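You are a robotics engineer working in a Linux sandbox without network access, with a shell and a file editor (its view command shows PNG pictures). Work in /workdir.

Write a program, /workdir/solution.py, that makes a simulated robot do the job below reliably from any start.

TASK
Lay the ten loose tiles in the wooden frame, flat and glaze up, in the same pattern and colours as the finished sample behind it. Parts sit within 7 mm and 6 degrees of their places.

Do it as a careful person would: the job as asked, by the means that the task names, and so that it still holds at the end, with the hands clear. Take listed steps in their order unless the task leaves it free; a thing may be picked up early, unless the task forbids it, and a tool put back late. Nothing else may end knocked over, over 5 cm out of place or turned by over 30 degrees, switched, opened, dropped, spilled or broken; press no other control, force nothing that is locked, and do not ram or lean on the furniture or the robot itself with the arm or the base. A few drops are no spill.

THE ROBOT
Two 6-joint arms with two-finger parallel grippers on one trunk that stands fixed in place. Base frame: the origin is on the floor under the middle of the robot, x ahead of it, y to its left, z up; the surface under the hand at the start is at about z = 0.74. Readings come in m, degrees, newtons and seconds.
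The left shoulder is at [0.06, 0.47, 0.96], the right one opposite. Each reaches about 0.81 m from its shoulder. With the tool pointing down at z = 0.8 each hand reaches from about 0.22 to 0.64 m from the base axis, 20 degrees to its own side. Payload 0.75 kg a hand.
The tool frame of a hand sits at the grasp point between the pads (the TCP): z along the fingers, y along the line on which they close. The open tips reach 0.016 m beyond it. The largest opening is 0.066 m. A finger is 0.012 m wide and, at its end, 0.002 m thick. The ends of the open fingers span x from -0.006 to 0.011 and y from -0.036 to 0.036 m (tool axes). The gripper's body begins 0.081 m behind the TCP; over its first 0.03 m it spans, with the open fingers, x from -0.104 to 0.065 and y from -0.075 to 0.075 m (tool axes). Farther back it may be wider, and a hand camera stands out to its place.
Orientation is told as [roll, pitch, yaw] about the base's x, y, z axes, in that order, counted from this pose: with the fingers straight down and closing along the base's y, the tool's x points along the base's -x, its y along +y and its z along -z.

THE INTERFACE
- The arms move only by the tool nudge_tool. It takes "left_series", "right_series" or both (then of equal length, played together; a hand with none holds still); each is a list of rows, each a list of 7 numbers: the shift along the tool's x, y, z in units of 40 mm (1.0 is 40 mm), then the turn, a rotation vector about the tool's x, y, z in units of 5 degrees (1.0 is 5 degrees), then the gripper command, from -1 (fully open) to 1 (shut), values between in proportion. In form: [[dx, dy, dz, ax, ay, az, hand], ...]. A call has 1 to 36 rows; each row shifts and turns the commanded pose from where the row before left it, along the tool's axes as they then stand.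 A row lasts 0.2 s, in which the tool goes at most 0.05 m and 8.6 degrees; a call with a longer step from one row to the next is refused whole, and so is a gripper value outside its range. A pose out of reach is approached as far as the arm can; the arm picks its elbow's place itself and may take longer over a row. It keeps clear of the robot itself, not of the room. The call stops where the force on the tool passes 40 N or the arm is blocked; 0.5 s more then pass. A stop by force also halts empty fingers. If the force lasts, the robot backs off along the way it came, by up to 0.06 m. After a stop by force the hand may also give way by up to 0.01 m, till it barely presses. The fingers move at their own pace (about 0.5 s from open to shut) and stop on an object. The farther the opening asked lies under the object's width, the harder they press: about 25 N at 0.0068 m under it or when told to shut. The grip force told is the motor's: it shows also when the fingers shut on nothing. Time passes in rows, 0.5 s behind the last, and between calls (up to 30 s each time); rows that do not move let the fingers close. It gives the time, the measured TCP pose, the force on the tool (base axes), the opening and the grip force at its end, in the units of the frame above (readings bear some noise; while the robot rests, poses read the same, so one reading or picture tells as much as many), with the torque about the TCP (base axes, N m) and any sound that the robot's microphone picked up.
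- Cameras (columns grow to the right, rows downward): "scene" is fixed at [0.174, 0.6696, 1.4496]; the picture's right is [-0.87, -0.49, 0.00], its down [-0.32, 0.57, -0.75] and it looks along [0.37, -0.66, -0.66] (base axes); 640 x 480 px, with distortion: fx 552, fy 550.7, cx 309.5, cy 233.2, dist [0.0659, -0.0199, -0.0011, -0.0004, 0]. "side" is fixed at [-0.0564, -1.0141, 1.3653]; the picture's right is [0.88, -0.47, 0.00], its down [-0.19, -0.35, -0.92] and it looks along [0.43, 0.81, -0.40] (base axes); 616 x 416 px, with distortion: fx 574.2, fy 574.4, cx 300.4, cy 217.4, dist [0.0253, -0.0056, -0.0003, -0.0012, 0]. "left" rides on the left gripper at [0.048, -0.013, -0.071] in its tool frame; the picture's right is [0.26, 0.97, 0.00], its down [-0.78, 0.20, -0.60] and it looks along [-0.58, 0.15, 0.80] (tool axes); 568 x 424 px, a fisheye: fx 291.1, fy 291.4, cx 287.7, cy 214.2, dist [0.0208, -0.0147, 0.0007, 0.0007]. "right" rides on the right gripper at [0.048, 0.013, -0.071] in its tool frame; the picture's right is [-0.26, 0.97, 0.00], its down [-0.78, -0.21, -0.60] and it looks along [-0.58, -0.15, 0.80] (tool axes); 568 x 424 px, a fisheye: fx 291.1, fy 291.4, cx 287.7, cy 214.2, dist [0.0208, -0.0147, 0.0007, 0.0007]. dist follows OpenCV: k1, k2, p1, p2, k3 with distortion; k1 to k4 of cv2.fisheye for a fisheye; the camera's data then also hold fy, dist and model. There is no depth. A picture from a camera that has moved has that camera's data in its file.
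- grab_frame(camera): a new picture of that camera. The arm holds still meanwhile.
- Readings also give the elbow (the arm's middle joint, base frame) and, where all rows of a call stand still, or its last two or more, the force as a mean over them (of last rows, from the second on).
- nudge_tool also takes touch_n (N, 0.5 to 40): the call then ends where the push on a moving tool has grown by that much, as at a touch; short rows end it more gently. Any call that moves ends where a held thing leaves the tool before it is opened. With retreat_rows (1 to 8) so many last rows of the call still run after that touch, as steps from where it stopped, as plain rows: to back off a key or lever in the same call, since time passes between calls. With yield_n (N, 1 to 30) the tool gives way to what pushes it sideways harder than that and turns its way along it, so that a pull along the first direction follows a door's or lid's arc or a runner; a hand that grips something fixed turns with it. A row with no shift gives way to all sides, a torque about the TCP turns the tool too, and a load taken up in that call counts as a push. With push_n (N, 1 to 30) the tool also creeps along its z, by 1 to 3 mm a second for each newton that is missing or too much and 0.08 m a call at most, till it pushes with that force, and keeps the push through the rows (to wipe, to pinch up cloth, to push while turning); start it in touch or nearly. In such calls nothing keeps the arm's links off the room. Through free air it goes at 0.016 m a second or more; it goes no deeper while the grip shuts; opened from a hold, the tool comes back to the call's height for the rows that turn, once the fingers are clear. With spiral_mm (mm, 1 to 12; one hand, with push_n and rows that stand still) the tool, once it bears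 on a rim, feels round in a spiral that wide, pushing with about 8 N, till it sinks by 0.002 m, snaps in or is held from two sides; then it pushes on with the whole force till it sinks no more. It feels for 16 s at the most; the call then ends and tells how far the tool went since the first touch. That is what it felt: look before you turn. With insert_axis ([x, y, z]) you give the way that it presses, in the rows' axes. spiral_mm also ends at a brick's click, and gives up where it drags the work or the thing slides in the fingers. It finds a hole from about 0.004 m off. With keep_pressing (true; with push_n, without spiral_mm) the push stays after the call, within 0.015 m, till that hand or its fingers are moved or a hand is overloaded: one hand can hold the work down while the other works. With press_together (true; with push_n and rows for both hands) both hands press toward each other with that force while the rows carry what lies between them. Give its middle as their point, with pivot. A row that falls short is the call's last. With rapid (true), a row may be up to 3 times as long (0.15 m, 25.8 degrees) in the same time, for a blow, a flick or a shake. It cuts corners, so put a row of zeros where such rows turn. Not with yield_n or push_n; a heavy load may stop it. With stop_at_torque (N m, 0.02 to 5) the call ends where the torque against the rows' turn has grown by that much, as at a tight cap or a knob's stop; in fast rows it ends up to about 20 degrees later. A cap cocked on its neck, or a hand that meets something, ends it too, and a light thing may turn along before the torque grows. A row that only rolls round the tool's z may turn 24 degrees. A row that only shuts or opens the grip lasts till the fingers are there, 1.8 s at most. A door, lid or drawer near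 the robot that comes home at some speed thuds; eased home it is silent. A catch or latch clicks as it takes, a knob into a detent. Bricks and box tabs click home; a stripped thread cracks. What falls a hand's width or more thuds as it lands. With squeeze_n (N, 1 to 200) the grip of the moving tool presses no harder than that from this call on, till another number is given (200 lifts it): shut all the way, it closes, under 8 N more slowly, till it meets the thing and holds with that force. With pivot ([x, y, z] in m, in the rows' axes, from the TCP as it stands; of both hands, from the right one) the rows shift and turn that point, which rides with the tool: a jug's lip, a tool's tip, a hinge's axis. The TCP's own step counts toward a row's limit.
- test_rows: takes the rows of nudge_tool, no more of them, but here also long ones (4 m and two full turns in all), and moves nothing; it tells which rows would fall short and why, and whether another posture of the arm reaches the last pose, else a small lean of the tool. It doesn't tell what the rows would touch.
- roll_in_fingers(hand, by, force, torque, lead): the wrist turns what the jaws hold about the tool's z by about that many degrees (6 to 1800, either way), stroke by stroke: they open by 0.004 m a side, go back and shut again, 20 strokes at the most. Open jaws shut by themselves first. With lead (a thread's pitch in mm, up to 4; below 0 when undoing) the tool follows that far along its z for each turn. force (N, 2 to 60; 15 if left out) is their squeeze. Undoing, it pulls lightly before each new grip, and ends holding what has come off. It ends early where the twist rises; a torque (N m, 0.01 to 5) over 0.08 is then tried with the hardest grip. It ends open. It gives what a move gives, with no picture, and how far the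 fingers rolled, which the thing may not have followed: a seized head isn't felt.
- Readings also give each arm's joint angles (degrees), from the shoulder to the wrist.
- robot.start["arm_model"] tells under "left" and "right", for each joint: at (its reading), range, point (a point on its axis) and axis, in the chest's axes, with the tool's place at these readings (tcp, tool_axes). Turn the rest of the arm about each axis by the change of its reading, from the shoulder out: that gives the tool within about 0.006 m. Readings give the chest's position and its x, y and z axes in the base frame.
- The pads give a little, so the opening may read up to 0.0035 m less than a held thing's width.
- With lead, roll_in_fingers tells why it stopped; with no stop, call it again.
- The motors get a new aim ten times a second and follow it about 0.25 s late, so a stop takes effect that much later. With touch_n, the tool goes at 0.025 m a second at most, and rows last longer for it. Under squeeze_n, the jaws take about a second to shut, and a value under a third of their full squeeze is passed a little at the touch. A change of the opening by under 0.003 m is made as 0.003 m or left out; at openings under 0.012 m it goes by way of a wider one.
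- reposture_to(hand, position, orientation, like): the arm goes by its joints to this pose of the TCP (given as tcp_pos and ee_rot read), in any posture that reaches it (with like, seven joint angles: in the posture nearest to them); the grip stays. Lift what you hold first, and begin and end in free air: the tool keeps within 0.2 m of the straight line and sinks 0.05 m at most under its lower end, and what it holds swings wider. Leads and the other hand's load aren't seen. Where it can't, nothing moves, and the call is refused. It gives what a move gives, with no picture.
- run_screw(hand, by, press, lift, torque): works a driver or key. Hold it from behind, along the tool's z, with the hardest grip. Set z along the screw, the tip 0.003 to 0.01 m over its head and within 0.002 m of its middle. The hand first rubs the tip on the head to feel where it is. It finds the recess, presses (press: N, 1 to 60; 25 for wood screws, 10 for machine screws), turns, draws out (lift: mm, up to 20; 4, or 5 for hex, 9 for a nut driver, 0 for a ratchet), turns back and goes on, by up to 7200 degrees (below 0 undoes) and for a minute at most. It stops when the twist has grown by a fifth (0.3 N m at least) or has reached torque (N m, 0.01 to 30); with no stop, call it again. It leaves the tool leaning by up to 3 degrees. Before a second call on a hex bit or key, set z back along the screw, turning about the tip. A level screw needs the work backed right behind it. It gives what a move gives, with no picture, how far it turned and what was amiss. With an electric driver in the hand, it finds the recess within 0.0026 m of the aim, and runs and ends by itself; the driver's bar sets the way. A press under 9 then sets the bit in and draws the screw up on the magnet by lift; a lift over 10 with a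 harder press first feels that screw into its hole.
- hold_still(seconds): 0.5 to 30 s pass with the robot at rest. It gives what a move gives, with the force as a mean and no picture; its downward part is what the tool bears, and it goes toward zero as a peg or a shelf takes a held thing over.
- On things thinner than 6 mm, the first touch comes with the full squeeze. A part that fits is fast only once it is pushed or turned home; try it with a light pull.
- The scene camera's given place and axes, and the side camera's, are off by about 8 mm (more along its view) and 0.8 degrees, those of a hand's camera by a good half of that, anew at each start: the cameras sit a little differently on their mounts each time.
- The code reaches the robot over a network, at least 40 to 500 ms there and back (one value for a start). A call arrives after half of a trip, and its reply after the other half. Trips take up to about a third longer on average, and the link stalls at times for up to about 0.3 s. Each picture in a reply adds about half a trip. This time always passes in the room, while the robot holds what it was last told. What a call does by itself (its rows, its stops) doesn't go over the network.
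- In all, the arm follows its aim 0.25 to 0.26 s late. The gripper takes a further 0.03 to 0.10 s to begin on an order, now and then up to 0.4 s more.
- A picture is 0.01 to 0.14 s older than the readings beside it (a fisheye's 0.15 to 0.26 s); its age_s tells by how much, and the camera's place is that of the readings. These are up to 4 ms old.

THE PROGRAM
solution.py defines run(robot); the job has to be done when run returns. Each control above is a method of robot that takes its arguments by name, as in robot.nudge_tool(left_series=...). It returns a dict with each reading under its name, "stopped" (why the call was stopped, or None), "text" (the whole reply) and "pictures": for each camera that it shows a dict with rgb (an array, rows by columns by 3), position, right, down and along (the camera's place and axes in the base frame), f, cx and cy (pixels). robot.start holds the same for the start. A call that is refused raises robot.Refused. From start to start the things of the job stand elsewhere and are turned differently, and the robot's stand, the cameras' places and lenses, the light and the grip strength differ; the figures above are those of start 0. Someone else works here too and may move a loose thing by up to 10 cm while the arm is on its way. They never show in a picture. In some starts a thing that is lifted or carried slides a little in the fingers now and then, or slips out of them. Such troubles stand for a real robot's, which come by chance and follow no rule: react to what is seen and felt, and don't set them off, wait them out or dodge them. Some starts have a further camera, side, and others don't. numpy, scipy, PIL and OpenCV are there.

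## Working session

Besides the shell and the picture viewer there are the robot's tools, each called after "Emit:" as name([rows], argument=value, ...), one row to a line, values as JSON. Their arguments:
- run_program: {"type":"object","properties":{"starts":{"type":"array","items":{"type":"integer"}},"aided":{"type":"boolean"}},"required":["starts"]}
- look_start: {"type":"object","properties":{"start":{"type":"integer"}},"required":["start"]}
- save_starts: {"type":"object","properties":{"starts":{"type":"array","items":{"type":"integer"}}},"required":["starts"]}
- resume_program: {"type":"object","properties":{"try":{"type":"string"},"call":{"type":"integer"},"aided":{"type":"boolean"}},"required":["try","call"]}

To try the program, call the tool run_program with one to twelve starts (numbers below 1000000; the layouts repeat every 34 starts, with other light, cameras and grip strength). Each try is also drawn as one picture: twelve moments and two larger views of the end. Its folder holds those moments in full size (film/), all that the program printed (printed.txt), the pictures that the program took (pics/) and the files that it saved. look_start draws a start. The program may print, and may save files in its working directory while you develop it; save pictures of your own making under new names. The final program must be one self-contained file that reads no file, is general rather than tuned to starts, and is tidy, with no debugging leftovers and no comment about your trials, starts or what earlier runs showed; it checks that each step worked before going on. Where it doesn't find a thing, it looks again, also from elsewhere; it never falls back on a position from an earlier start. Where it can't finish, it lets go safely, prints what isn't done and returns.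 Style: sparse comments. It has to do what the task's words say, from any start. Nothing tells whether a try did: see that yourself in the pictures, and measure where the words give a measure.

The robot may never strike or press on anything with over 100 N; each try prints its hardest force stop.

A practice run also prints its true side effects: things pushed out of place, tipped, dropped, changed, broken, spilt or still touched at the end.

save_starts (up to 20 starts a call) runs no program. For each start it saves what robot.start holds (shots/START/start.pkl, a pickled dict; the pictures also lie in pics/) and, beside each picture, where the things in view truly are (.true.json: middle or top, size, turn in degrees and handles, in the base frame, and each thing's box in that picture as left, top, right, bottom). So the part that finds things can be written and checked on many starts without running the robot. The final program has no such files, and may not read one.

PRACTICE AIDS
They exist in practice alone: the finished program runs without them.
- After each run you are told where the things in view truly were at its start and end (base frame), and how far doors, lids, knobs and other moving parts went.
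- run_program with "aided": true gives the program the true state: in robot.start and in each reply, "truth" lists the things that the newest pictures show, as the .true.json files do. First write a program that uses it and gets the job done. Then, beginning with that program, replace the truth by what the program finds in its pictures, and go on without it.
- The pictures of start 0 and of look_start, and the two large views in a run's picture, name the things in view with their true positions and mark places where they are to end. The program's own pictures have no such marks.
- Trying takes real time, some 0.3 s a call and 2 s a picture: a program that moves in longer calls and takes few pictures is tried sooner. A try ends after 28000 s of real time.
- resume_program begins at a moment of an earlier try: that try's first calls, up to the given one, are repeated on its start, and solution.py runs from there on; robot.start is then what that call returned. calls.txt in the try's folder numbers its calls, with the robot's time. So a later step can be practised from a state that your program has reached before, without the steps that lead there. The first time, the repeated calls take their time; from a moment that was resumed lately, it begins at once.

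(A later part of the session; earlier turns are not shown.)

```bash
cd /workdir; ls runs | tail -12; ls dev; wc -l dev/p*.py solution.py; for s in 1 14 5; do echo "=== $s"; grep -v "  look\|  landing" runs/015_start$s/log.txt | cut -c1-170 | head -120; done
```

```text
006_start0
007_start0
008_start0
009_start0
010_start0
011_start0
012_start0
013_start0
014_start0
015_start1
015_start14
015_start5
__pycache__
b.sh
build.sh
cal1.py
cal2.py
cal3.py
cal4.py
chk1.py
chk2.py
chk3.py
col.py
d1.py
d2.py
dbg.py
disc.pkl
e1.py
e2.py
e3.py
e4.py
e5.py
e6.py
e7.py
fing.py
h1.py
kin.py
lib.py
mkviews.py
mont.py
o.py
old
p1_base.py
p2_vision.py
p3_arm.py
p4_find.py
p5_world.py
p6_plan.py
p7_job.py
poses.pkl
smp.py
smp2.py
smp3.py
sp.py
t_dbg.py
t_disc.py
t_find.py
t_plan.py
t_rep.py
t_smp.py
t_tr.py
tips.py
tips2.py
views.pkl
vis0.py
   184 dev/p1_base.py
   215 dev/p2_vision.py
   248 dev/p3_arm.py
   176 dev/p4_find.py
   187 dev/p5_world.py
   315 dev/p6_plan.py
   398 dev/p7_job.py
  1822 solution.py
  3545 total
=== 1
[5 12s]   stock 8 readings 0
[7 16s]   stock 9 readings 1
[9 22s]   stock 9 readings 1
[12 31s]   stock 10 readings 1
[14 34s]   stock 10 readings 2
[16 40s]   stock 10 readings 2
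[16 40s] SURVEY frame [554.9, 13.9, 764.0] -0.35 readings 2 
   G2#0(5.2,234.7,-7.0 y88.7 t0.0 fit0.60/6) true+(-0.2,0.3,0.0 y0.3 t0)[0.36 0.1  1.   0.05] 
   B1#1(-45.0,351.0,-7.0 y4.4 t0.0 fit0.51/3) true+(0.0,-1.0,0.0 y0.6 t0)[0.36 0.   0.   0.67] 
   W2#2(90.2,234.7,-7.0 y87.0 t0.0 fit0.76/7) true+(-0.2,0.3,0.0 y0.0 t0)[0.36 0.03 0.   0.  ] 
   G2#3(-80.9,235.0,-7.0 y93.3 t0.0 fit0.57/4) true+(0.9,0.0,0.0 y-0.3 t0)[0.36 0.   0.92 0.05] 
   G2#4(91.1,-237.1,-7.0 y92.2 t0.0 fit0.77/6) true+(-1.1,2.1,0.0 y-0.2 t0)[0.36 0.   1.   0.  ] 
   W2#5(-88.2,-220.7,-7.0 y88.8 t0.0 fit0.95/11) true+(0.2,1.7,0.0 y0.2 t0)[0.36 0.03 0.   0.02] 
   W2#6(5.4,-236.7,-7.0 y88.0 t0.0 fit0.90/10) true+(-0.4,1.7,0.0 y0.0 t0)[0.36 0.03 0.   0.02] 
   Y1#7(49.7,350.6,-7.0 y-2.8 t0.0 fit0.67/3) true+(0.3,-0.6,0.0 y-1.2 t0)[0.36 0.77 0.   0.03] 
   B1#8(50.9,-352.8,-7.0 y2.6 t0.0 fit0.00/0) true+(-0.9,2.8,0.0 y0.4 t0)[0.36 0.   0.   1.  ] 
   Y1#9(-44.0,-351.5,-3.6 y85.5 t4.7 PROP fit0.00/0) true+(-1.0,1.5,-3.4 y-1.5 t0)[0.36 0.95 0.   0.  ]
[16 40s] left err [-0.06, 0.19, -0.05, 0.57, -0.62, 1.5] [3.39, 0.56, 4.28] [-0.28, 0.14, -0.02] [8.81, 4.59, 4.17]
[16 40s] right err [1.2, 0.33, -0.07, -5.43, 0.93, -2.71] [-2.09, -0.34, -1.41] [0.34, 0.01, -0.08] [10.85, 10.5, 3.85]
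[16 40s] 
   the yellow tile at row 1, column 1 <- Y1#7 
   the white tile at row 2, column 1 <- W2#2 
   the white tile at row 1, column 2 <- W2#6 
   the blue tile at row 1, column 3 <- B1#8 
   the yellow tile at row 1, column 4 <- Y1#9 
   the green tile at row 2, column 3 <- G2#4 
   the green tile at row 3, column 2 <- G2#0 
   the green tile at row 4, column 1 <- G2#3 
   the blue tile at row 4, column 3 <- B1#1 
   the white tile at row 3, column 4 <- W2#5
[16 40s] PICK left Y1#7(49.7,350.6,-7.0 y-2.8 t0.0 fit0.67/3) true+(0.3,-0.6,0.0 y-1.2 t0) az-3 lean47 cost 0.2 pt [0.0, 0.0, 0.0] open 66.0
[19 51s] UPSET something has moved
[19 51s] RECOVER
[21 53s] SEARCH Y1#7(50.1,351.9,-7.0 y-1.4 t0.0 fit0.01/22)LOST true+(-34.1,38.1,0.0 y-0.6 t0)
[25 62s]   -> Y1#7(16.4,392.8,-7.0 y86.8 t0.0 fit0.01/22) true+(-0.4,-2.8,0.0 y1.2 t0)
[25 62s] PICK left Y1#7(16.4,392.8,-7.0 y86.8 t0.0 fit0.01/22) true+(-0.4,-2.8,0.0 y1.2 t0) az-3 lean47 cost 0.22 pt [0.0, 0.0, 0.0] open 66.0
[34 75s] SET the yellow tile at row 1, column 1 slot [78.0, 78.0, 5.0] hold [-0.87, 0.62, -0.73] gap 49.0
[53 95s]   misfit [12.04, 1.26]
[53 95s] PUSH left Y1#7(82.9,84.7,13.7 y91.3 t0.8 PROP fit0.53/19) true+(4.1,1.3,-1.7 y-0.3 t0) az-6 lean37 cost 0.31 dir-89 len12.1 at [24.99, 0.06, 0.3]
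[63 108s] PUSH left Y1#7(85.4,72.2,8.8 y89.5 t10.7 PROP fit0.65/42) true+(-0.4,0.8,0.2 y-0.5 t10) az-32 lean47 cost 0.95 dir179 len12.7 at [0.05, -24.13, 0.38]
[74 124s] PUSH left W2#2(88.9,237.5,-7.0 y86.7 t0.0 fit0.00/0) true+(0.1,-2.5,0.0 y0.3 t0) az-41 lean37 cost 0.35 dir176 len6.0 at [36.0, -25.0, 0.3]
[86 139s] PICK left W2#2(86.5,237.3,-7.0 y88.7 t0.0 fit0.86/27) true+(0.5,-2.3,0.0 y-0.7 t0) az-91 lean35 cost 0.46 pt [13.6, -0.0, 0.0] open 66.0
[97 153s] SET the white tile at row 2, column 1 slot [0.0, 78.0, 5.0] hold [-11.97, 0.51, 8.89] gap 49.1
[111 170s]   misfit [1.47, 0.58]
[111 170s] PICK right W2#6(5.4,-234.1,-7.0 y88.1 t0.0 fit0.00/0) true+(-1.4,-0.9,0.0 y-0.1 t0) az87 lean35 cost 2.7 pt [0.0, 0.0, 0.0] open 66.0
[121 189s] SET the white tile at row 1, column 2 slot [52.0, 26.0, 5.0] hold [-1.0, -0.01, -0.43] gap 49.1
[136 205s]   misfit [99.1, 89.9]
[136 205s] PICK left W2#6(-29.4,-30.6,5.0 y90.1 t0.0 fit0.98/13) true+(-0.6,0.6,0.0 y-0.1 t0) az-90 lean47 cost 0.65 pt [23.8, -0.0, 0.0] open 66.0
[148 227s] SET the white tile at row 1, column 2 slot [52.0, 26.0, 5.0] hold [-17.35, 0.04, 19.29] gap 49.1
[169 251s]   misfit [3.78, 0.18]
[169 251s] PICK right B1#8(51.7,-351.1,-7.0 y2.8 t0.0 fit0.00/0) true+(-2.7,1.1,0.0 y0.2 t0) az2 lean47 cost 2.54 pt [-11.0, 0.0, 0.0] open 66.0
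[181 273s] SET the blue tile at row 1, column 3 slot [78.0, -26.0, 5.0] hold [-8.18, -0.46, 6.73] gap 48.8
[205 297s]   misfit [13.42, 0.46]
[205 297s] PUSH right B1#8(65.3,-30.2,5.0 y-0.5 t0.0 fit0.66/14) true+(-1.3,-0.8,0.0 y0.5 t0) az39 lean47 cost 0.34 dir8 len14.0 at [-25.0, -6.0, 0.3]
[217 314s] PUSH right B1#8(79.4,-27.0,5.0 y0.2 t0.0 fit0.65/26) true+(-0.4,-1.0,0.0 y-0.2 t0) az36 lean47 cost 0.27 dir89 len4.5 at [-0.0, -25.0, 0.3]
[229 328s] PICK right Y1#9(-44.7,-349.3,-7.0 y82.5 t0.0 fit0.00/0) true+(-1.3,-0.7,0.0 y1.5 t0) az-7 lean47 cost 0.3 pt [0.0, 5.5, 0.0] open 66.0
[239 342s] SET the yellow tile at row 1, column 4 slot [78.0, -78.0, 5.0] hold [-4.49, -0.75, 3.9] gap 48.8
[259 362s]   misfit [0.28, 0.72]
[259 362s] PUSH right W2#6(52.5,26.2,5.0 y180.5 t0.0 fit0.79/10) true+(0.5,-1.2,0.0 y0.5 t0) az42 lean47 cost 0.41 dir89 len3.7 at [14.61, 25.0, 0.3]
[271 379s] PICK right G2#4(88.4,-235.8,-7.0 y92.0 t0.0 fit0.00/0) true+(0.6,0.8,0.0 y0.0 t0) az91 lean41 cost 0.56 pt [-23.8, 0.0, 0.0] open 66.0
[282 394s] SET the green tile at row 2, column 3 slot [26.0, -52.0, 5.0] hold [-18.7, -0.23, 16.77] gap 49.3
[305 416s]   misfit [1.51, 0.54]
[305 416s] PICK left G2#0(4.5,236.3,-7.0 y88.7 t0.0 fit0.62/4) true+(-2.5,-1.3,0.0 y0.3 t0) az-91 lean35 cost 0.06 pt [13.6, -0.0, 0.0] open 66.0
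[315 436s] SET the green tile at row 3, column 2 slot [-26.0, 0.0, 5.0] hold [-12.21, 0.27, 7.71] gap 49.1
[333 454s]   misfit [2.52, 0.25]
[333 454s] PUSH left G2#0(-26.2,2.5,5.0 y90.2 t0.0 fit0.68/29) true+(-0.8,-0.5,0.0 y0.8 t0) az-70 lean47 cost 0.28 dir0 len3.7 at [7.71, 25.0, 0.3]
[343 466s] PICK left G2#3(-82.3,236.1,-7.0 y92.7 t0.0 fit0.00/0) true+(-0.7,-1.1,0.0 y0.3 t0) az-87 lean29 cost 0.01 pt [0.0, 0.0, 0.0] open 66.0
[353 480s] SET the green tile at row 4, column 1 slot [-78.0, 52.0, 5.0] hold [-0.75, 0.55, -0.2] gap 49.3
[368 495s]   misfit [1.56, 0.4]
[368 495s] PICK left B1#1(-45.7,352.6,-7.0 y4.7 t0.0 fit0.00/0) true+(-2.3,-2.6,0.0 y0.3 t0) az-85 lean29 cost 0.02 pt [0.0, 0.0, 0.0] open 66.0
[378 509s] SET the blue tile at row 4, column 3 slot [-78.0, -26.0, 5.0] hold [-0.78, 0.46, -0.85] gap 49.0
[393 527s]   misfit [0.5, 0.06]
[393 527s] PUSH right G2#4(25.7,-51.7,5.0 y89.2 t0.0 fit0.88/6) true+(0.3,-0.3,0.0 y-0.2 t0) az40 lean47 cost 0.7 dir0 len4.3 at [-13.42, 25.0, 0.3]
[404 548s] PUSH right B1#1(-79.0,-26.8,5.0 y-0.3 t0.0 fit0.69/4) true+(1.0,-0.2,0.0 y0.3 t0) az45 lean14 cost 0.14 dir89 len4.2 at [-0.0, -25.0, 0.3]
[415 561s] PICK right W2#5(-93.4,-219.3,-7.0 y87.7 t0.0 fit0.76/3) true+(2.4,0.3,0.0 y1.3 t0) az87 lean29 cost 0.16 pt [0.0, 0.0, 0.0] open 66.0
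[425 575s] SET the white tile at row 3, column 4 slot [-52.0, -78.0, 5.0] hold [-0.13, -0.78, 0.77] gap 49.1
[443 596s]   misfit [1.3, 0.2]
[448 611s] INSPECTED 
   [1.  0.4] Y1#7(78.1,78.9,5.0 y89.6 t0.0 fit0.62/12) true+(-0.1,0.1,0.0 y0.4 t0) 
   [2.2 0. ] W2#2(1.6,79.5,5.0 y-180.0 t0.0 fit0.88/18) true+(-0.6,-0.5,0.0 y-0.0 t0) 
   [2.9 0.3] W2#6(52.7,28.8,5.0 y179.7 t0.0 fit0.97/17) true+(0.3,0.2,0.0 y0.3 t0) 
   [1.7 0. ] B1#8(78.5,-24.3,5.0 y0.0 t0.0 fit0.95/10) true+(0.5,0.3,0.0 y-0.0 t0) 
   [0.5 0.3] Y1#9(78.1,-77.5,5.0 y89.7 t0.0 fit0.74/10) true+(0.9,0.5,0.0 y0.3 t0) 
   [2.3 0.3] G2#4(28.1,-51.0,5.0 y89.7 t0.0 fit0.94/11) true+(0.9,0.0,0.0 y0.3 t0) 
   [3.5 1.4] G2#0(-24.0,2.9,5.0 y88.6 t0.0 fit0.65/18) true+(0.0,-0.9,0.0 y0.4 t0) 
   [1.8 0.5] G2#3(-78.6,53.6,5.0 y89.5 t0.0 fit0.69/10) true+(0.6,-0.6,0.0 y0.5 t0) 
   [3.8 0.5] B1#1(-79.4,-22.5,5.0 y-0.5 t0.0 fit0.76/15) true+(1.4,-0.5,0.0 y0.5 t0) 
   [1.8 0.2] W2#5(-53.1,-76.6,5.0 y0.2 t0.0 fit0.99/10) true+(1.1,-0.4,0.0 y0.8 t0)
[449 617s] END cpu 23.27
=== 14
[5 12s]   stock 9 readings 0
[7 16s]   stock 9 readings 1
[9 21s]   stock 9 readings 1
[12 30s]   stock 10 readings 1
[14 34s]   stock 10 readings 2
[16 39s]   stock 10 readings 2
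[16 39s] SURVEY frame [606.4, 14.9, 764.0] 0.04 readings 2 
   W2#0(-89.5,-220.7,-7.0 y65.3 t0.0 fit0.84/11) true+(0.5,1.7,0.0 y-0.3 t0)[0.36 0.06 0.   0.  ] 
   W2#1(5.2,-236.7,-7.0 y87.9 t0.0 fit0.87/10) true+(-0.2,1.7,0.0 y0.1 t0)[0.36 0.06 0.   0.  ] 
   B1#2(50.6,-353.1,-7.0 y3.2 t0.0 fit0.00/0) true+(-0.6,3.1,0.0 y-0.2 t0)[0.36 0.   0.   1.  ] 
   W2#3(90.4,235.2,-7.0 y87.1 t0.0 fit0.57/7) true+(-0.4,-0.2,0.0 y-0.1 t0)[0.36 0.08 0.   0.  ] 
   B1#4(-44.6,352.3,-7.0 y5.6 t0.0 fit0.59/3) true+(-0.4,-2.3,0.0 y-0.6 t0)[0.36 0.   0.   0.69] 
   G2#5(5.4,235.1,-7.0 y88.7 t0.0 fit0.58/6) true+(-0.4,-0.1,0.0 y0.3 t0)[0.36 0.1  1.   0.  ] 
   Y1#6(44.0,358.7,-7.0 y55.5 t0.0 fit0.66/3) true+(-0.0,-0.7,0.0 y-0.5 t0)[0.36 0.68 0.   0.  ] 
   G2#7(-80.5,235.2,-7.0 y93.1 t0.0 fit0.43/4) true+(0.5,-0.2,0.0 y-0.1 t0)[0.36 0.   0.93 0.  ] 
   G2#8(90.8,-237.3,-7.0 y92.0 t0.0 fit0.77/6) true+(-0.8,2.3,0.0 y-0.0 t0)[0.36 0.   1.   0.  ] 
   Y1#9(-44.8,-352.9,-7.0 y84.3 t0.0 fit0.00/0) true+(-0.2,2.9,0.0 y-0.3 t0)[0.36 0.95 0.   0.  ]
[16 39s] left err [-0.22, 0.26, -0.53, 0.34, -2.37, -0.91] [-4.46, 3.0, -1.3] [0.0, -0.2, 0.03] [0.27, 3.86, 2.44]
[16 39s] right err [0.54, 0.34, -0.1, -1.75, -1.52, -1.02] [4.35, -5.12, 2.25] [-0.23, -0.13, 0.01] [7.21, 4.8, 4.7]
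[16 39s] 
   the yellow tile at row 1, column 1 <- Y1#6 
   the white tile at row 2, column 1 <- W2#3 
   the white tile at row 1, column 2 <- W2#1 
   the blue tile at row 1, column 3 <- B1#2 
   the yellow tile at row 1, column 4 <- Y1#9 
   the green tile at row 2, column 3 <- G2#8 
   the green tile at row 3, column 2 <- G2#5 
   the green tile at row 4, column 1 <- G2#7 
   the blue tile at row 4, column 3 <- B1#4 
   the white tile at row 3, column 4 <- W2#0
[16 39s] PICK left Y1#6(44.0,358.7,-7.0 y55.5 t0.0 fit0.66/3) true+(-0.0,-0.7,0.0 y-0.5 t0) az-34 lean47 cost 2.79 pt [0.0, 11.0, 0.0] open 66.0
[27 58s] SET the yellow tile at row 1, column 1 slot [78.0, 78.0, 5.0] hold [-8.38, 0.23, 7.09] gap 49.0
[33 65s] UPSET the arm fell short
[33 65s]   misfit [21.35, 0.02]
[33 65s] RECOVER
[36 68s] SET the yellow tile at row 1, column 1 slot [78.0, 78.0, 5.0] hold [-8.93, 0.63, 8.34] gap 49.0
[54 83s]   misfit [14.88, 0.22]
[54 83s] PUSH left Y1#6(63.5,74.6,5.0 y90.2 t0.0 fit0.52/21) true+(0.8,-0.7,0.0 y-1.2 t0) az-33 lean47 cost 0.39 dir20 len14.0 at [-9.0, 25.0, 0.3]
[65 98s] PUSH left W2#3(93.4,232.2,-7.0 y86.5 t0.0 fit0.52/3) true+(1.6,-2.8,0.0 y-0.5 t0) az-15 lean37 cost 0.71 dir167 len23.0 at [42.0, -25.0, 0.3]
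[76 112s] PUSH left W2#3(76.8,234.0,-7.0 y98.0 t0.0 fit0.89/23) true+(1.3,-2.3,0.0 y0.0 t0) az-47 lean47 cost 0.33 dir8 len14.0 at [-30.0, 25.0, 0.3]
[88 126s] PICK left W2#3(87.4,236.1,-7.0 y105.9 t0.0 fit0.80/20) true+(0.7,-2.6,0.0 y0.1 t0) az-73 lean41 cost 0.6 pt [23.8, -0.0, 0.0] open 66.0
[97 137s] SET the white tile at row 2, column 1 slot [0.0, 78.0, 5.0] hold [-18.47, -0.24, 16.08] gap 49.0
[117 158s]   misfit [0.71, 0.91]
[117 158s] PICK right W2#1(2.5,-238.5,-7.0 y87.2 t0.0 fit0.00/0) true+(-0.6,-0.6,0.0 y-0.2 t0) az88 lean41 cost 4.92 pt [-23.8, 0.0, 0.0] open 66.0
[128 177s] SET the white tile at row 1, column 2 slot [52.0, 26.0, 5.0] hold [-19.75, 0.19, 15.82] gap 49.0
[143 192s]   misfit [117.7, 89.9]
[143 192s] PICK left W2#1(-51.2,-30.5,5.0 y90.1 t0.0 fit0.89/34) true+(-0.3,-1.6,0.0 y-0.1 t0) az-89 lean47 cost 2.95 pt [34.0, -0.0, 0.0] open 66.0
[153 210s] SET the white tile at row 1, column 2 slot [52.0, 26.0, 5.0] hold [-29.04, 0.12, 29.05] gap 49.0
[154 215s] STOP stopped in row 16 (left hand): the held thing left the tool; the commanded pose is now the measured one
[154 215s] UPSET stopped in row 16 (left hand): the held thing left the tool; the commanded pose is now the measured one
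[154 215s]   misfit [125.8, 88.0]
[154 215s] RECOVER
[157 217s] SEARCH W2#1(-8.2,21.4,0.0 y92.0 t7.0 fit0.24/18)LOST true+(11.2,-22.4,5.0 y49.0 t0)
[161 226s]   -> W2#1(2.6,-0.9,5.0 y140.7 t0.0 fit0.24/18) true+(0.4,-0.1,0.0 y0.3 t0)
[161 226s] PICK left W2#1(2.6,-0.9,5.0 y140.7 t0.0 fit0.24/18) true+(0.4,-0.1,0.0 y0.3 t0) az-38 lean47 cost 3.38 pt [23.8, -0.0, 0.0] open 57.0
[173 239s] UPSET the arm fell short
[173 239s] RECOVER
[176 242s] PICK left W2#1(2.1,0.1,5.0 y140.7 t0.0 fit0.94/11) true+(0.9,-1.2,0.0 y0.3 t0) az-37 lean47 cost 3.38 pt [23.8, -0.0, 0.0] open 57.0
[185 250s] SET the white tile at row 1, column 2 slot [52.0, 26.0, 5.0] hold [-18.11, -0.22, 18.15] gap 49.0
[203 267s]   misfit [25.29, 0.75]
[203 267s] PUSH left W2#1(26.8,27.8,5.0 y-179.3 t0.0 fit0.81/38) true+(0.7,-0.3,0.0 y0.3 t0) az-14 lean47 cost 0.34 dir1 len23.0 at [51.0, -0.0, 0.3]
[214 279s] PUSH left W2#1(45.3,27.0,5.0 y-178.4 t0.0 fit0.64/21) true+(0.2,-0.7,0.0 y0.4 t0) az-38 lean47 cost 0.3 dir22 len8.0 at [51.0, 3.0, 0.3]
[226 293s] PICK right B1#2(43.4,-355.6,-7.0 y1.7 t0.0 fit0.54/4) true+(0.5,0.8,0.0 y0.3 t0) az2 lean47 cost 5.83 pt [-11.0, 0.0, 0.0] open 66.0
[236 312s] SET the blue tile at row 1, column 3 slot [78.0, -26.0, 5.0] hold [-8.46, -0.02, 5.99] gap 49.0
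[260 335s]   misfit [83.6, 0.0]
[260 335s] PUSH right B1#2(-5.6,-25.2,5.0 y0.0 t0.0 fit0.68/16) true+(-0.8,-0.7,0.0 y-0.0 t0) az41 lean47 cost 0.36 dir1 len23.0 at [-25.0, 0.0, 0.3]
[272 350s] PUSH right B1#2(16.8,-24.8,5.0 y-4.1 t0.0 fit0.53/29) true+(-0.2,-1.5,0.0 y0.1 t0) az40 lean47 cost 0.39 dir-3 len23.0 at [-25.0, -3.0, 0.3]
[284 363s] PUSH right B1#2(40.8,-24.3,5.0 y-4.6 t0.0 fit0.60/28) true+(-0.2,-1.4,0.0 y-0.4 t0) az39 lean47 cost 0.58 dir-3 len23.0 at [-25.0, -3.0, 0.3]
[296 376s] PUSH right B1#2(56.2,-24.0,5.0 y-4.9 t0.0 fit0.55/33) true+(-0.7,-1.9,0.0 y-0.1 t0) az38 lean54 cost 0.87 dir-4 len12.0 at [-25.0, -6.0, 0.3]
[309 390s] PUSH right B1#2(71.2,-24.0,5.0 y-4.1 t0.0 fit0.62/25) true+(-0.7,-2.2,0.0 y0.1 t0) az37 lean54 cost 0.94 dir-3 len8.0 at [-25.0, -9.0, 0.3]
[321 402s] PICK right Y1#9(-53.1,-353.5,-7.0 y83.1 t0.0 fit0.00/0) true+(2.0,0.3,0.0 y-0.1 t0) az-6 lean47 cost 3.62 pt [0.0, 5.5, 0.0] open 66.0
[331 415s] SET the yellow tile at row 1, column 4 slot [78.0, -78.0, 5.0] hold [-4.41, -0.43, 3.32] gap 48.7
[349 432s]   misfit [46.7, 0.3]
[349 432s] PUSH right Y1#9(31.5,-74.2,5.0 y90.3 t0.0 fit0.56/18) true+(0.2,-0.3,0.0 y-0.3 t0) az36 lean47 cost 0.34 dir1 len23.0 at [0.0, 25.0, 0.3]
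[360 448s] PUSH right Y1#9(56.3,-74.9,5.0 y84.0 t0.0 fit0.57/22) true+(-1.6,-1.0,0.0 y-0.0 t0) az35 lean47 cost 0.4 dir-14 len23.0 at [0.0, 25.0, 0.3]
[372 460s] PUSH right G2#8(84.6,-239.5,-7.0 y90.9 t0.0 fit0.58/3) true+(1.2,-0.0,0.0 y0.1 t0) az18 lean37 cost 0.71 dir-158 len23.0 at [-27.0, -25.0, 0.3]
[380 470s] UPSET the fingers did not get down beside the tile
[380 470s] RECOVER
[382 472s] PUSH right G2#8(86.8,-241.3,-7.0 y91.3 t0.0 fit0.71/15) true+(-0.9,1.7,0.0 y-0.3 t0) az18 lean37 cost 0.65 dir-157 len23.0 at [-27.0, -25.0, 0.3]
[395 486s] PUSH right G2#8(75.5,-242.1,-7.0 y82.4 t0.0 fit0.47/29) true+(-1.7,1.7,0.0 y-0.4 t0) az17 lean37 cost 0.44 dir173 len12.0 at [-42.0, -25.0, 0.3]
[406 498s] PUSH right G2#8(71.2,-240.9,-7.0 y79.0 t0.0 fit0.50/28) true+(-1.4,1.6,0.0 y0.0 t0) az17 lean37 cost 0.37 dir169 len6.0 at [-42.0, -25.0, 0.3]
[417 509s] PICK right G2#8(68.8,-240.4,-7.0 y77.1 t0.0 fit0.52/28) true+(-2.0,1.2,0.0 y-0.1 t0) az78 lean47 cost 4.18 pt [-34.0, 0.0, 0.0] open 66.0
[426 520s] SET the green tile at row 2, column 3 slot [26.0, -52.0, 5.0] hold [-23.54, -0.13, 24.92] gap 49.0
[438 532s] UPSET the tile is not over its place
[438 532s]   misfit [36.7, 0.7]
[438 532s] RECOVER
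[440 534s] SET the green tile at row 2, column 3 slot [26.0, -52.0, 5.0] hold [-23.21, 0.12, 24.33] gap 49.0
[448 541s] UPSET the tile is not over its place
[448 541s]   misfit [37.2, 0.0]
[448 541s] RECOVER
[450 542s] SET the green tile at row 2, column 3 slot [26.0, -52.0, 5.0] hold [-22.96, -0.08, 24.58] gap 49.0
[475 563s]   misfit [33.2, 1.0]
[475 563s] PUSH right G2#8(-7.1,-53.7,5.0 y89.0 t0.0 fit0.58/30) true+(-1.8,0.9,0.0 y-0.0 t0) az64 lean47 cost 0.29 dir0 len23.0 at [-3.0, 25.0, 0.3]
[486 576s] PUSH right G2#8(18.8,-51.6,5.0 y88.4 t0.0 fit0.70/23) true+(-1.7,-1.7,0.0 y-0.4 t0) az38 lean47 cost 0.29 dir-10 len10.0 at [-3.0, 25.0, 0.3]
[498 591s] PICK left G2#5(8.1,234.4,-7.0 y88.4 t0.0 fit0.60/9) true+(1.0,-2.5,0.0 y-0.4 t0) az-90 lean47 cost 0.87 pt [34.0, -0.0, 0.0] open 66.0
[512 613s] SET the green tile at row 3, column 2 slot [-26.0, 0.0, 5.0] hold [-21.82, 0.21, 22.77] gap 49.0
[520 622s] UPSET the arm fell short
[520 622s]   misfit [13.36, 0.21]
[520 622s] RECOVER
[523 625s] SET the green tile at row 3, column 2 slot [-26.0, 0.0, 5.0] hold [-21.97, 1.5, 22.26] gap 49.0
[530 631s] UPSET the arm fell short
[530 631s]   misfit [16.05, 0.52]
[530 631s] RECOVER
[533 634s] SET the green tile at row 3, column 2 slot [-26.0, 0.0, 5.0] hold [-20.08, 0.1, 24.06] gap 49.0
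[554 652s]   misfit [7.65, 0.43]
[554 652s] PUSH right G2#5(-25.9,4.6,11.1 y89.6 t3.9 PROP fit0.60/28) true+(-2.1,-3.1,-6.1 y-0.6 t0) az40 lean47 cost 0.7 dir90 len3.4 at [-50.7, -0.0, 0.3]
[557 665s] UPSET the tile lies otherwise than thought
[557 665s] RECOVER
[559 667s] PUSH right G2#5(-27.0,2.9,5.0 y89.6 t0.0 fit0.66/30) true+(-1.0,-1.4,0.0 y-0.6 t0) az45 lean47 cost 0.22 dir0 len4.3 at [6.7, 25.0, 0.3]
[569 677s] PICK left G2#7(-77.0,233.9,-7.0 y92.9 t0.0 fit0.49/14) true+(1.0,-0.6,0.0 y-0.9 t0) az-86 lean35 cost 0.01 pt [0.0, 0.0, 0.0] open 66.0
[580 697s] SET the green tile at row 4, column 1 slot [-78.0, 52.0, 5.0] hold [-0.97, -0.44, 0.2] gap 49.0
[598 713s]   misfit [2.2, 0.17]
[598 713s] PICK left B1#4(-41.4,350.5,-7.0 y4.7 t0.0 fit0.00/0) true+(2.5,-2.7,0.0 y-0.7 t0) az-84 lean41 cost 0.38 pt [0.0, 0.0, 0.0] open 66.0
[608 727s] SET the blue tile at row 4, column 3 slot [-78.0, -26.0, 5.0] hold [-1.07, -0.13, 0.13] gap 48.7
[609 730s] STOP stopped in row 9 (left hand): the held thing left the tool; the commanded pose is now the measured one
[609 730s] UPSET stopped in row 9 (left hand): the held thing left the tool; the commanded pose is now the measured one
[609 730s]   misfit [379.0, 4.5]
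[609 730s] RECOVER
[612 732s] SEARCH B1#4(-55.7,192.5,0.0 y4.4 t2.9 fit0.62/10)LOST true+(6.9,48.4,-7.0 y-1.4 t0)
[614 737s]   -> B1#4(-50.1,242.3,-7.0 y2.8 t0.0 fit0.62/10) true+(1.3,-1.4,0.0 y0.2 t0)
=== 5
[5 14s]   stock 7 readings 0
[7 18s]   stock 8 readings 1
[9 25s]   stock 9 readings 1
[12 35s]   stock 9 readings 1
[14 39s]   stock 9 readings 2
[16 46s]   stock 9 readings 2
[18 51s]   stock 9 readings 3
[19 51s]   stock 9 readings 4
[21 58s]   stock 9 readings 4
[24 68s]   stock 10 readings 4
[24 68s] SURVEY frame [559.8, -45.4, 764.0] -0.76 readings 4 
   G2#0(5.1,235.7,-7.0 y89.0 t0.0 fit0.00/0) true+(-0.1,-0.7,0.0 y0.0 t0)[0.36 0.   1.   0.05] 
   B1#1(38.9,-347.5,-7.0 y53.6 t0.0 fit0.68/20) true+(1.1,2.5,0.0 y0.4 t0)[0.36 0.   0.   1.  ] 
   B1#2(-44.6,352.1,-7.0 y4.9 t0.0 fit0.00/0) true+(-0.4,-2.1,0.0 y0.1 t0)[0.36 0.   0.   1.  ] 
   G2#3(89.8,-236.9,-7.0 y91.8 t0.0 fit0.68/11) true+(0.2,1.9,0.0 y0.2 t0)[0.36 0.   1.   0.  ] 
   G2#4(-80.5,235.7,-7.0 y93.2 t0.0 fit0.00/0) true+(0.5,-0.7,0.0 y-0.2 t0)[0.36 0.   1.   0.05] 
   W2#5(91.0,235.8,-7.0 y86.8 t0.0 fit0.00/0) true+(-1.0,-0.8,0.0 y0.2 t0)[0.36 0.03 0.   0.03] 
   Y1#6(32.8,348.6,-7.0 y33.5 t0.0 fit0.00/0) true+(-0.8,-1.6,0.0 y-0.5 t0)[0.36 1.   0.   0.01] 
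   W2#7(4.0,-235.9,-7.0 y87.8 t0.0 fit0.64/18) true+(1.0,0.9,0.0 y0.2 t0)[0.36 0.03 0.   0.05] 
   W2#8(-84.7,-255.0,-7.0 y110.4 t0.0 fit0.94/1) true+(1.7,1.0,0.0 y0.6 t0)[0.36 0.07 0.   0.03] 
   Y1#9(-46.9,-352.9,-7.0 y83.5 t0.0 fit0.50/25) true+(1.9,2.9,0.0 y0.5 t0)[0.36 1.   0.   0.  ]
[24 68s] left err [1.83, 0.68, -0.59, -4.0, 1.68, -4.43] [0.68, -3.62, -1.55] [-0.16, -0.18, 0.13] [24.76, -1.57, 5.35]
[24 68s] right err [0.32, 0.56, -1.01, -4.48, -2.07, -3.86] [-2.53, -3.88, 1.24] [0.07, -0.07, -0.07] [-3.99, 5.03, 2.38]
[24 68s] 
   the yellow tile at row 1, column 4 <- Y1#9 
   the blue tile at row 1, column 3 <- B1#1 
   the green tile at row 2, column 3 <- G2#3 
   the white tile at row 1, column 2 <- W2#7 
   the yellow tile at row 1, column 1 <- Y1#6 
   the white tile at row 3, column 4 <- W2#8 
   the green tile at row 3, column 2 <- G2#0 
   the white tile at row 2, column 1 <- W2#5 
   the blue tile at row 4, column 3 <- B1#2 
   the green tile at row 4, column 1 <- G2#4
[24 68s] PICK right Y1#9(-46.9,-352.9,-7.0 y83.5 t0.0 fit0.50/25) true+(1.9,2.9,0.0 y0.5 t0) az-7 lean41 cost 0.08 pt [0.0, 0.0, 0.0] open 66.0
[33 84s] SET the yellow tile at row 1, column 4 slot [78.0, -78.0, 5.0] hold [0.51, -0.34, -0.22] gap 48.8
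[54 113s]   misfit [4.99, 1.74]
[54 113s] PUSH right Y1#9(81.6,-77.0,8.3 y88.3 t9.3 PROP fit0.73/28) true+(0.4,-0.0,0.7 y-0.3 t9) az29 lean37 cost 0.74 dir177 len9.4 at [-0.05, -24.24, 0.36]
[64 129s] PICK right B1#1(39.8,-346.1,-7.0 y53.3 t0.0 fit0.00/0) true+(0.2,1.1,0.0 y0.7 t0) az-37 lean47 cost 0.66 pt [0.0, 5.5, 0.0] open 66.0
[74 147s] SET the blue tile at row 1, column 3 slot [78.0, -26.0, 5.0] hold [-4.12, -0.34, 4.23] gap 48.8
[102 186s]   misfit [0.76, 2.16]
[102 186s] PUSH right G2#3(90.2,-235.8,-7.0 y92.6 t0.0 fit0.67/9) true+(-0.2,0.8,0.0 y-0.6 t0) az13 lean25 cost 0.36 dir-178 len8.0 at [-42.0, -25.0, 0.3]
[114 205s] PICK right G2#3(86.9,-237.0,-7.0 y89.8 t0.0 fit0.65/17) true+(0.1,2.0,0.0 y0.2 t0) az88 lean41 cost 0.4 pt [-13.6, 0.0, 0.0] open 66.0
[124 223s] SET the green tile at row 2, column 3 slot [26.0, -52.0, 5.0] hold [-11.68, 0.19, 8.13] gap 49.1
[139 244s]   misfit [3.22, 1.03]
[139 244s] PUSH right G2#3(26.3,-54.2,7.3 y89.0 t5.4 PROP fit0.44/28) true+(-0.3,-0.8,1.7 y0.0 t4) az81 lean47 cost 0.23 dir88 len8.1 at [-50.6, 0.0, 0.3]
[141 247s] UPSET something has moved
[141 247s] RECOVER
[143 250s] SEARCH G2#3(26.6,-54.2,7.3 y88.9 t5.3 PROP fit0.26/15)LOST true+(-0.6,-0.8,1.7 y0.1 t4)
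[145 256s]   -> G2#3(27.6,-55.5,5.0 y91.3 t0.0 fit0.26/15) true+(-1.6,0.5,4.0 y-2.3 t4)
[145 256s] PICK right W2#7(4.5,-236.1,-7.0 y87.9 t0.0 fit0.87/20) true+(0.5,1.1,0.0 y0.1 t0) az86 lean47 cost 0.98 pt [-34.0, 0.0, 0.0] open 66.0
[154 275s] SET the white tile at row 1, column 2 slot [52.0, 26.0, 5.0] hold [-24.36, -0.29, 24.68] gap 49.1
[169 297s]   misfit [3.96, 0.36]
[169 297s] PUSH right G2#3(24.4,-55.3,9.4 y91.1 t3.0 PROP fit0.75/13) true+(1.6,0.3,-0.4 y-2.1 t4) az6 lean37 cost 0.16 dir89 len7.3 at [-50.8, -0.0, 0.3]
[180 315s] PUSH right W2#7(54.7,26.7,8.6 y-0.1 t3.4 PROP fit0.84/15) true+(-0.7,-0.7,0.4 y0.1 t4) az37 lean47 cost 1.36 dir88 len4.3 at [-0.15, -24.99, 2.4]
[192 336s] PUSH left W2#7(52.4,33.8,5.0 y1.6 t0.0 fit0.81/17) true+(-0.4,0.2,0.0 y0.4 t0) az-39 lean47 cost 0.77 dir-89 len10.0 at [6.0, 25.0, 0.3]
[205 365s] PICK left Y1#6(29.8,347.8,-7.0 y34.2 t0.0 fit0.00/0) true+(2.2,-0.8,0.0 y-1.2 t0) az32 lean47 cost 0.94 pt [-11.0, 0.0, 0.0] open 66.0
[215 383s] SET the yellow tile at row 1, column 1 slot [78.0, 78.0, 5.0] hold [-8.42, 0.18, 7.07] gap 49.1
[230 404s]   misfit [4.04, 0.41]
[230 404s] PUSH left Y1#6(78.5,78.1,9.0 y0.4 t9.1 PROP fit0.61/14) true+(1.5,-0.1,-1.0 y-0.4 t8) az-36 lean54 cost 1.32 dir178 len5.7 at [24.26, -0.03, 0.36]
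[239 420s] PUSH right G2#3(26.9,-51.7,5.0 y90.0 t0.0 fit0.58/9) true+(-0.9,-0.3,0.0 y-0.0 t0) az36 lean14 cost 0.56 dir-1 len2.5 at [-10.19, 25.0, 0.3]
[251 446s] SEARCH Y1#6(79.1,78.7,5.0 y0.4 t0.0 fit0.00/9)LOST true+(-0.1,0.3,0.0 y-0.4 t0)
[256 464s]   -> Y1#6(78.6,79.6,5.0 y0.3 t0.0 fit0.00/9) true+(0.4,-0.6,0.0 y-0.3 t0)
[256 464s] SEARCH W2#7(51.9,24.1,5.0 y-0.2 t0.0 fit0.11/6)LOST true+(0.1,0.9,0.0 y0.2 t0)
[261 482s]   -> W2#7(52.7,24.9,5.0 y-0.9 t0.0 fit0.11/6) true+(-0.7,0.1,0.0 y0.9 t0)
[261 482s] PICK right W2#8(-83.7,-255.2,-7.0 y110.7 t0.0 fit0.00/0) true+(0.7,1.2,0.0 y0.3 t0) az-70 lean29 cost 0.13 pt [0.0, 0.0, 0.0] open 66.0
[270 501s] SET the white tile at row 3, column 4 slot [-52.0, -78.0, 5.0] hold [0.4, 0.1, 0.2] gap 49.1
[284 523s]   misfit [1.12, 0.14]
[284 523s] PICK left G2#0(4.9,236.0,-7.0 y89.3 t0.0 fit0.00/0) true+(0.1,-1.0,0.0 y-0.3 t0) az-91 lean41 cost 0.3 pt [23.8, -0.0, 0.0] open 66.0
[295 547s] SET the green tile at row 3, column 2 slot [-26.0, 0.0, 5.0] hold [-19.38, 0.06, 17.53] gap 49.1
[310 569s]   misfit [4.26, 0.8]
[310 569s] PUSH left W2#5(92.4,235.5,-7.0 y86.2 t0.0 fit0.00/0) true+(-2.4,-0.5,0.0 y0.8 t0) az-47 lean37 cost 0.49 dir175 len8.0 at [27.0, -25.0, 0.3]
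[322 589s] PUSH left W2#7(53.7,25.2,5.0 y0.5 t0.0 fit0.54/2) true+(-0.7,-0.2,0.0 y-0.5 t0) az-40 lean47 cost 0.24 dir-90 len2.7 at [-14.25, 25.0, 0.3]
[334 608s] PICK left W2#5(87.0,236.9,-7.0 y88.9 t0.0 fit0.00/0) true+(-1.0,-1.9,0.0 y0.1 t0) az-92 lean35 cost 0.46 pt [13.6, -0.0, 0.0] open 66.0
[345 627s] SET the white tile at row 2, column 1 slot [0.0, 78.0, 5.0] hold [-12.58, 0.23, 8.48] gap 49.1
[363 654s]   misfit [2.63, 0.26]
[363 654s] PICK left B1#2(-46.0,351.5,-7.0 y6.2 t0.0 fit0.00/0) true+(1.0,-1.5,0.0 y-1.2 t0) az-84 lean41 cost 0.08 pt [0.0, 0.0, 0.0] open 66.0
[373 673s] STOP stopped in row 5 (left hand): the held thing left the tool; the commanded pose is now the measured one
[373 673s] UPSET stopped in row 5 (left hand): the held thing left the tool; the commanded pose is now the measured one
[373 673s] RECOVER
[376 676s] SEARCH B1#2(-42.9,353.4,0.0 y4.9 t0.0 fit0.58/18)LOST true+(-1.1,-3.4,-7.0 y1.1 t0)
[378 682s]   -> B1#2(-43.6,352.6,-7.0 y6.7 t0.0 fit0.58/18) true+(-0.4,-2.6,0.0 y-0.7 t0)
[378 682s] PICK left B1#2(-43.6,352.6,-7.0 y6.7 t0.0 fit0.58/18) true+(-0.4,-2.6,0.0 y-0.7 t0) az-84 lean41 cost 0.09 pt [0.0, 0.0, 0.0] open 66.0
[387 702s] STOP stopped in row 5 (left hand): the held thing left the tool; the commanded pose is now the measured one
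[387 702s] UPSET stopped in row 5 (left hand): the held thing left the tool; the commanded pose is now the measured one
[387 702s] RECOVER
[390 705s] SEARCH B1#2(-45.8,353.8,0.0 y5.3 t0.0 fit0.57/19)LOST true+(-2.2,-3.8,-7.0 y-0.3 t0)
[392 711s]   -> B1#2(-47.1,353.1,-7.0 y5.1 t0.0 fit0.57/19) true+(-0.9,-3.1,0.0 y-0.1 t0)
[392 711s] PICK left B1#2(-47.1,353.1,-7.0 y5.1 t0.0 fit0.57/19) true+(-0.9,-3.1,0.0 y-0.1 t0) az-85 lean41 cost 0.1 pt [0.0, 0.0, 0.0] open 66.0
[401 729s] SET the blue tile at row 4, column 3 slot [-78.0, -26.0, 5.0] hold [-1.02, 0.76, 0.84] gap 48.8
[406 740s] UPSET the arm fell short
[406 740s]   misfit [24.32, 0.38]
[406 740s] RECOVER
[409 743s] SET the blue tile at row 4, column 3 slot [-78.0, -26.0, 5.0] hold [-1.02, 0.67, 0.78] gap 48.8
[429 769s] UPSET the arm fell short
[429 769s]   misfit [5.84, 1.2]
[429 769s] RECOVER
[432 772s] SET the blue tile at row 4, column 3 slot [-78.0, -26.0, 5.0] hold [-0.97, 0.75, 0.71] gap 48.8
[442 786s] UPSET the arm fell short
[442 786s]   misfit [13.84, 0.65]
[442 786s] RECOVER
[445 789s] SET the blue tile at row 4, column 3 slot [-78.0, -26.0, 5.0] hold [-0.98, 0.72, 0.77] gap 48.8
[464 814s] UPSET the arm fell short
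[464 814s]   misfit [8.7, 0.73]
[464 814s] RECOVER
[467 817s] SET the blue tile at row 4, column 3 slot [-78.0, -26.0, 5.0] hold [-0.97, 0.74, 0.7] gap 48.8
[473 826s] UPSET the arm fell short
[473 826s]   misfit [10.86, 0.91]
[473 826s] RECOVER
[476 829s] SET the blue tile at row 4, column 3 slot [-78.0, -26.0, 5.0] hold [-0.96, 0.72, 0.6] gap 48.8
[480 836s] UPSET the arm fell short
[480 836s]   misfit [22.08, 0.6]
[480 836s] RECOVER
[483 839s] SET the blue tile at row 4, column 3 slot [-78.0, -26.0, 5.0] hold [-0.93, 0.76, 0.62] gap 48.8
[490 850s] UPSET the arm fell short
[490 850s]   misfit [11.98, 0.96]
[490 850s] RECOVER
[493 853s] SET the blue tile at row 4, column 3 slot [-78.0, -26.0, 5.0] hold [-0.94, 0.73, 0.64] gap 48.8
[507 871s] UPSET the arm fell short
[507 871s]   misfit [5.53, 0.9]
```

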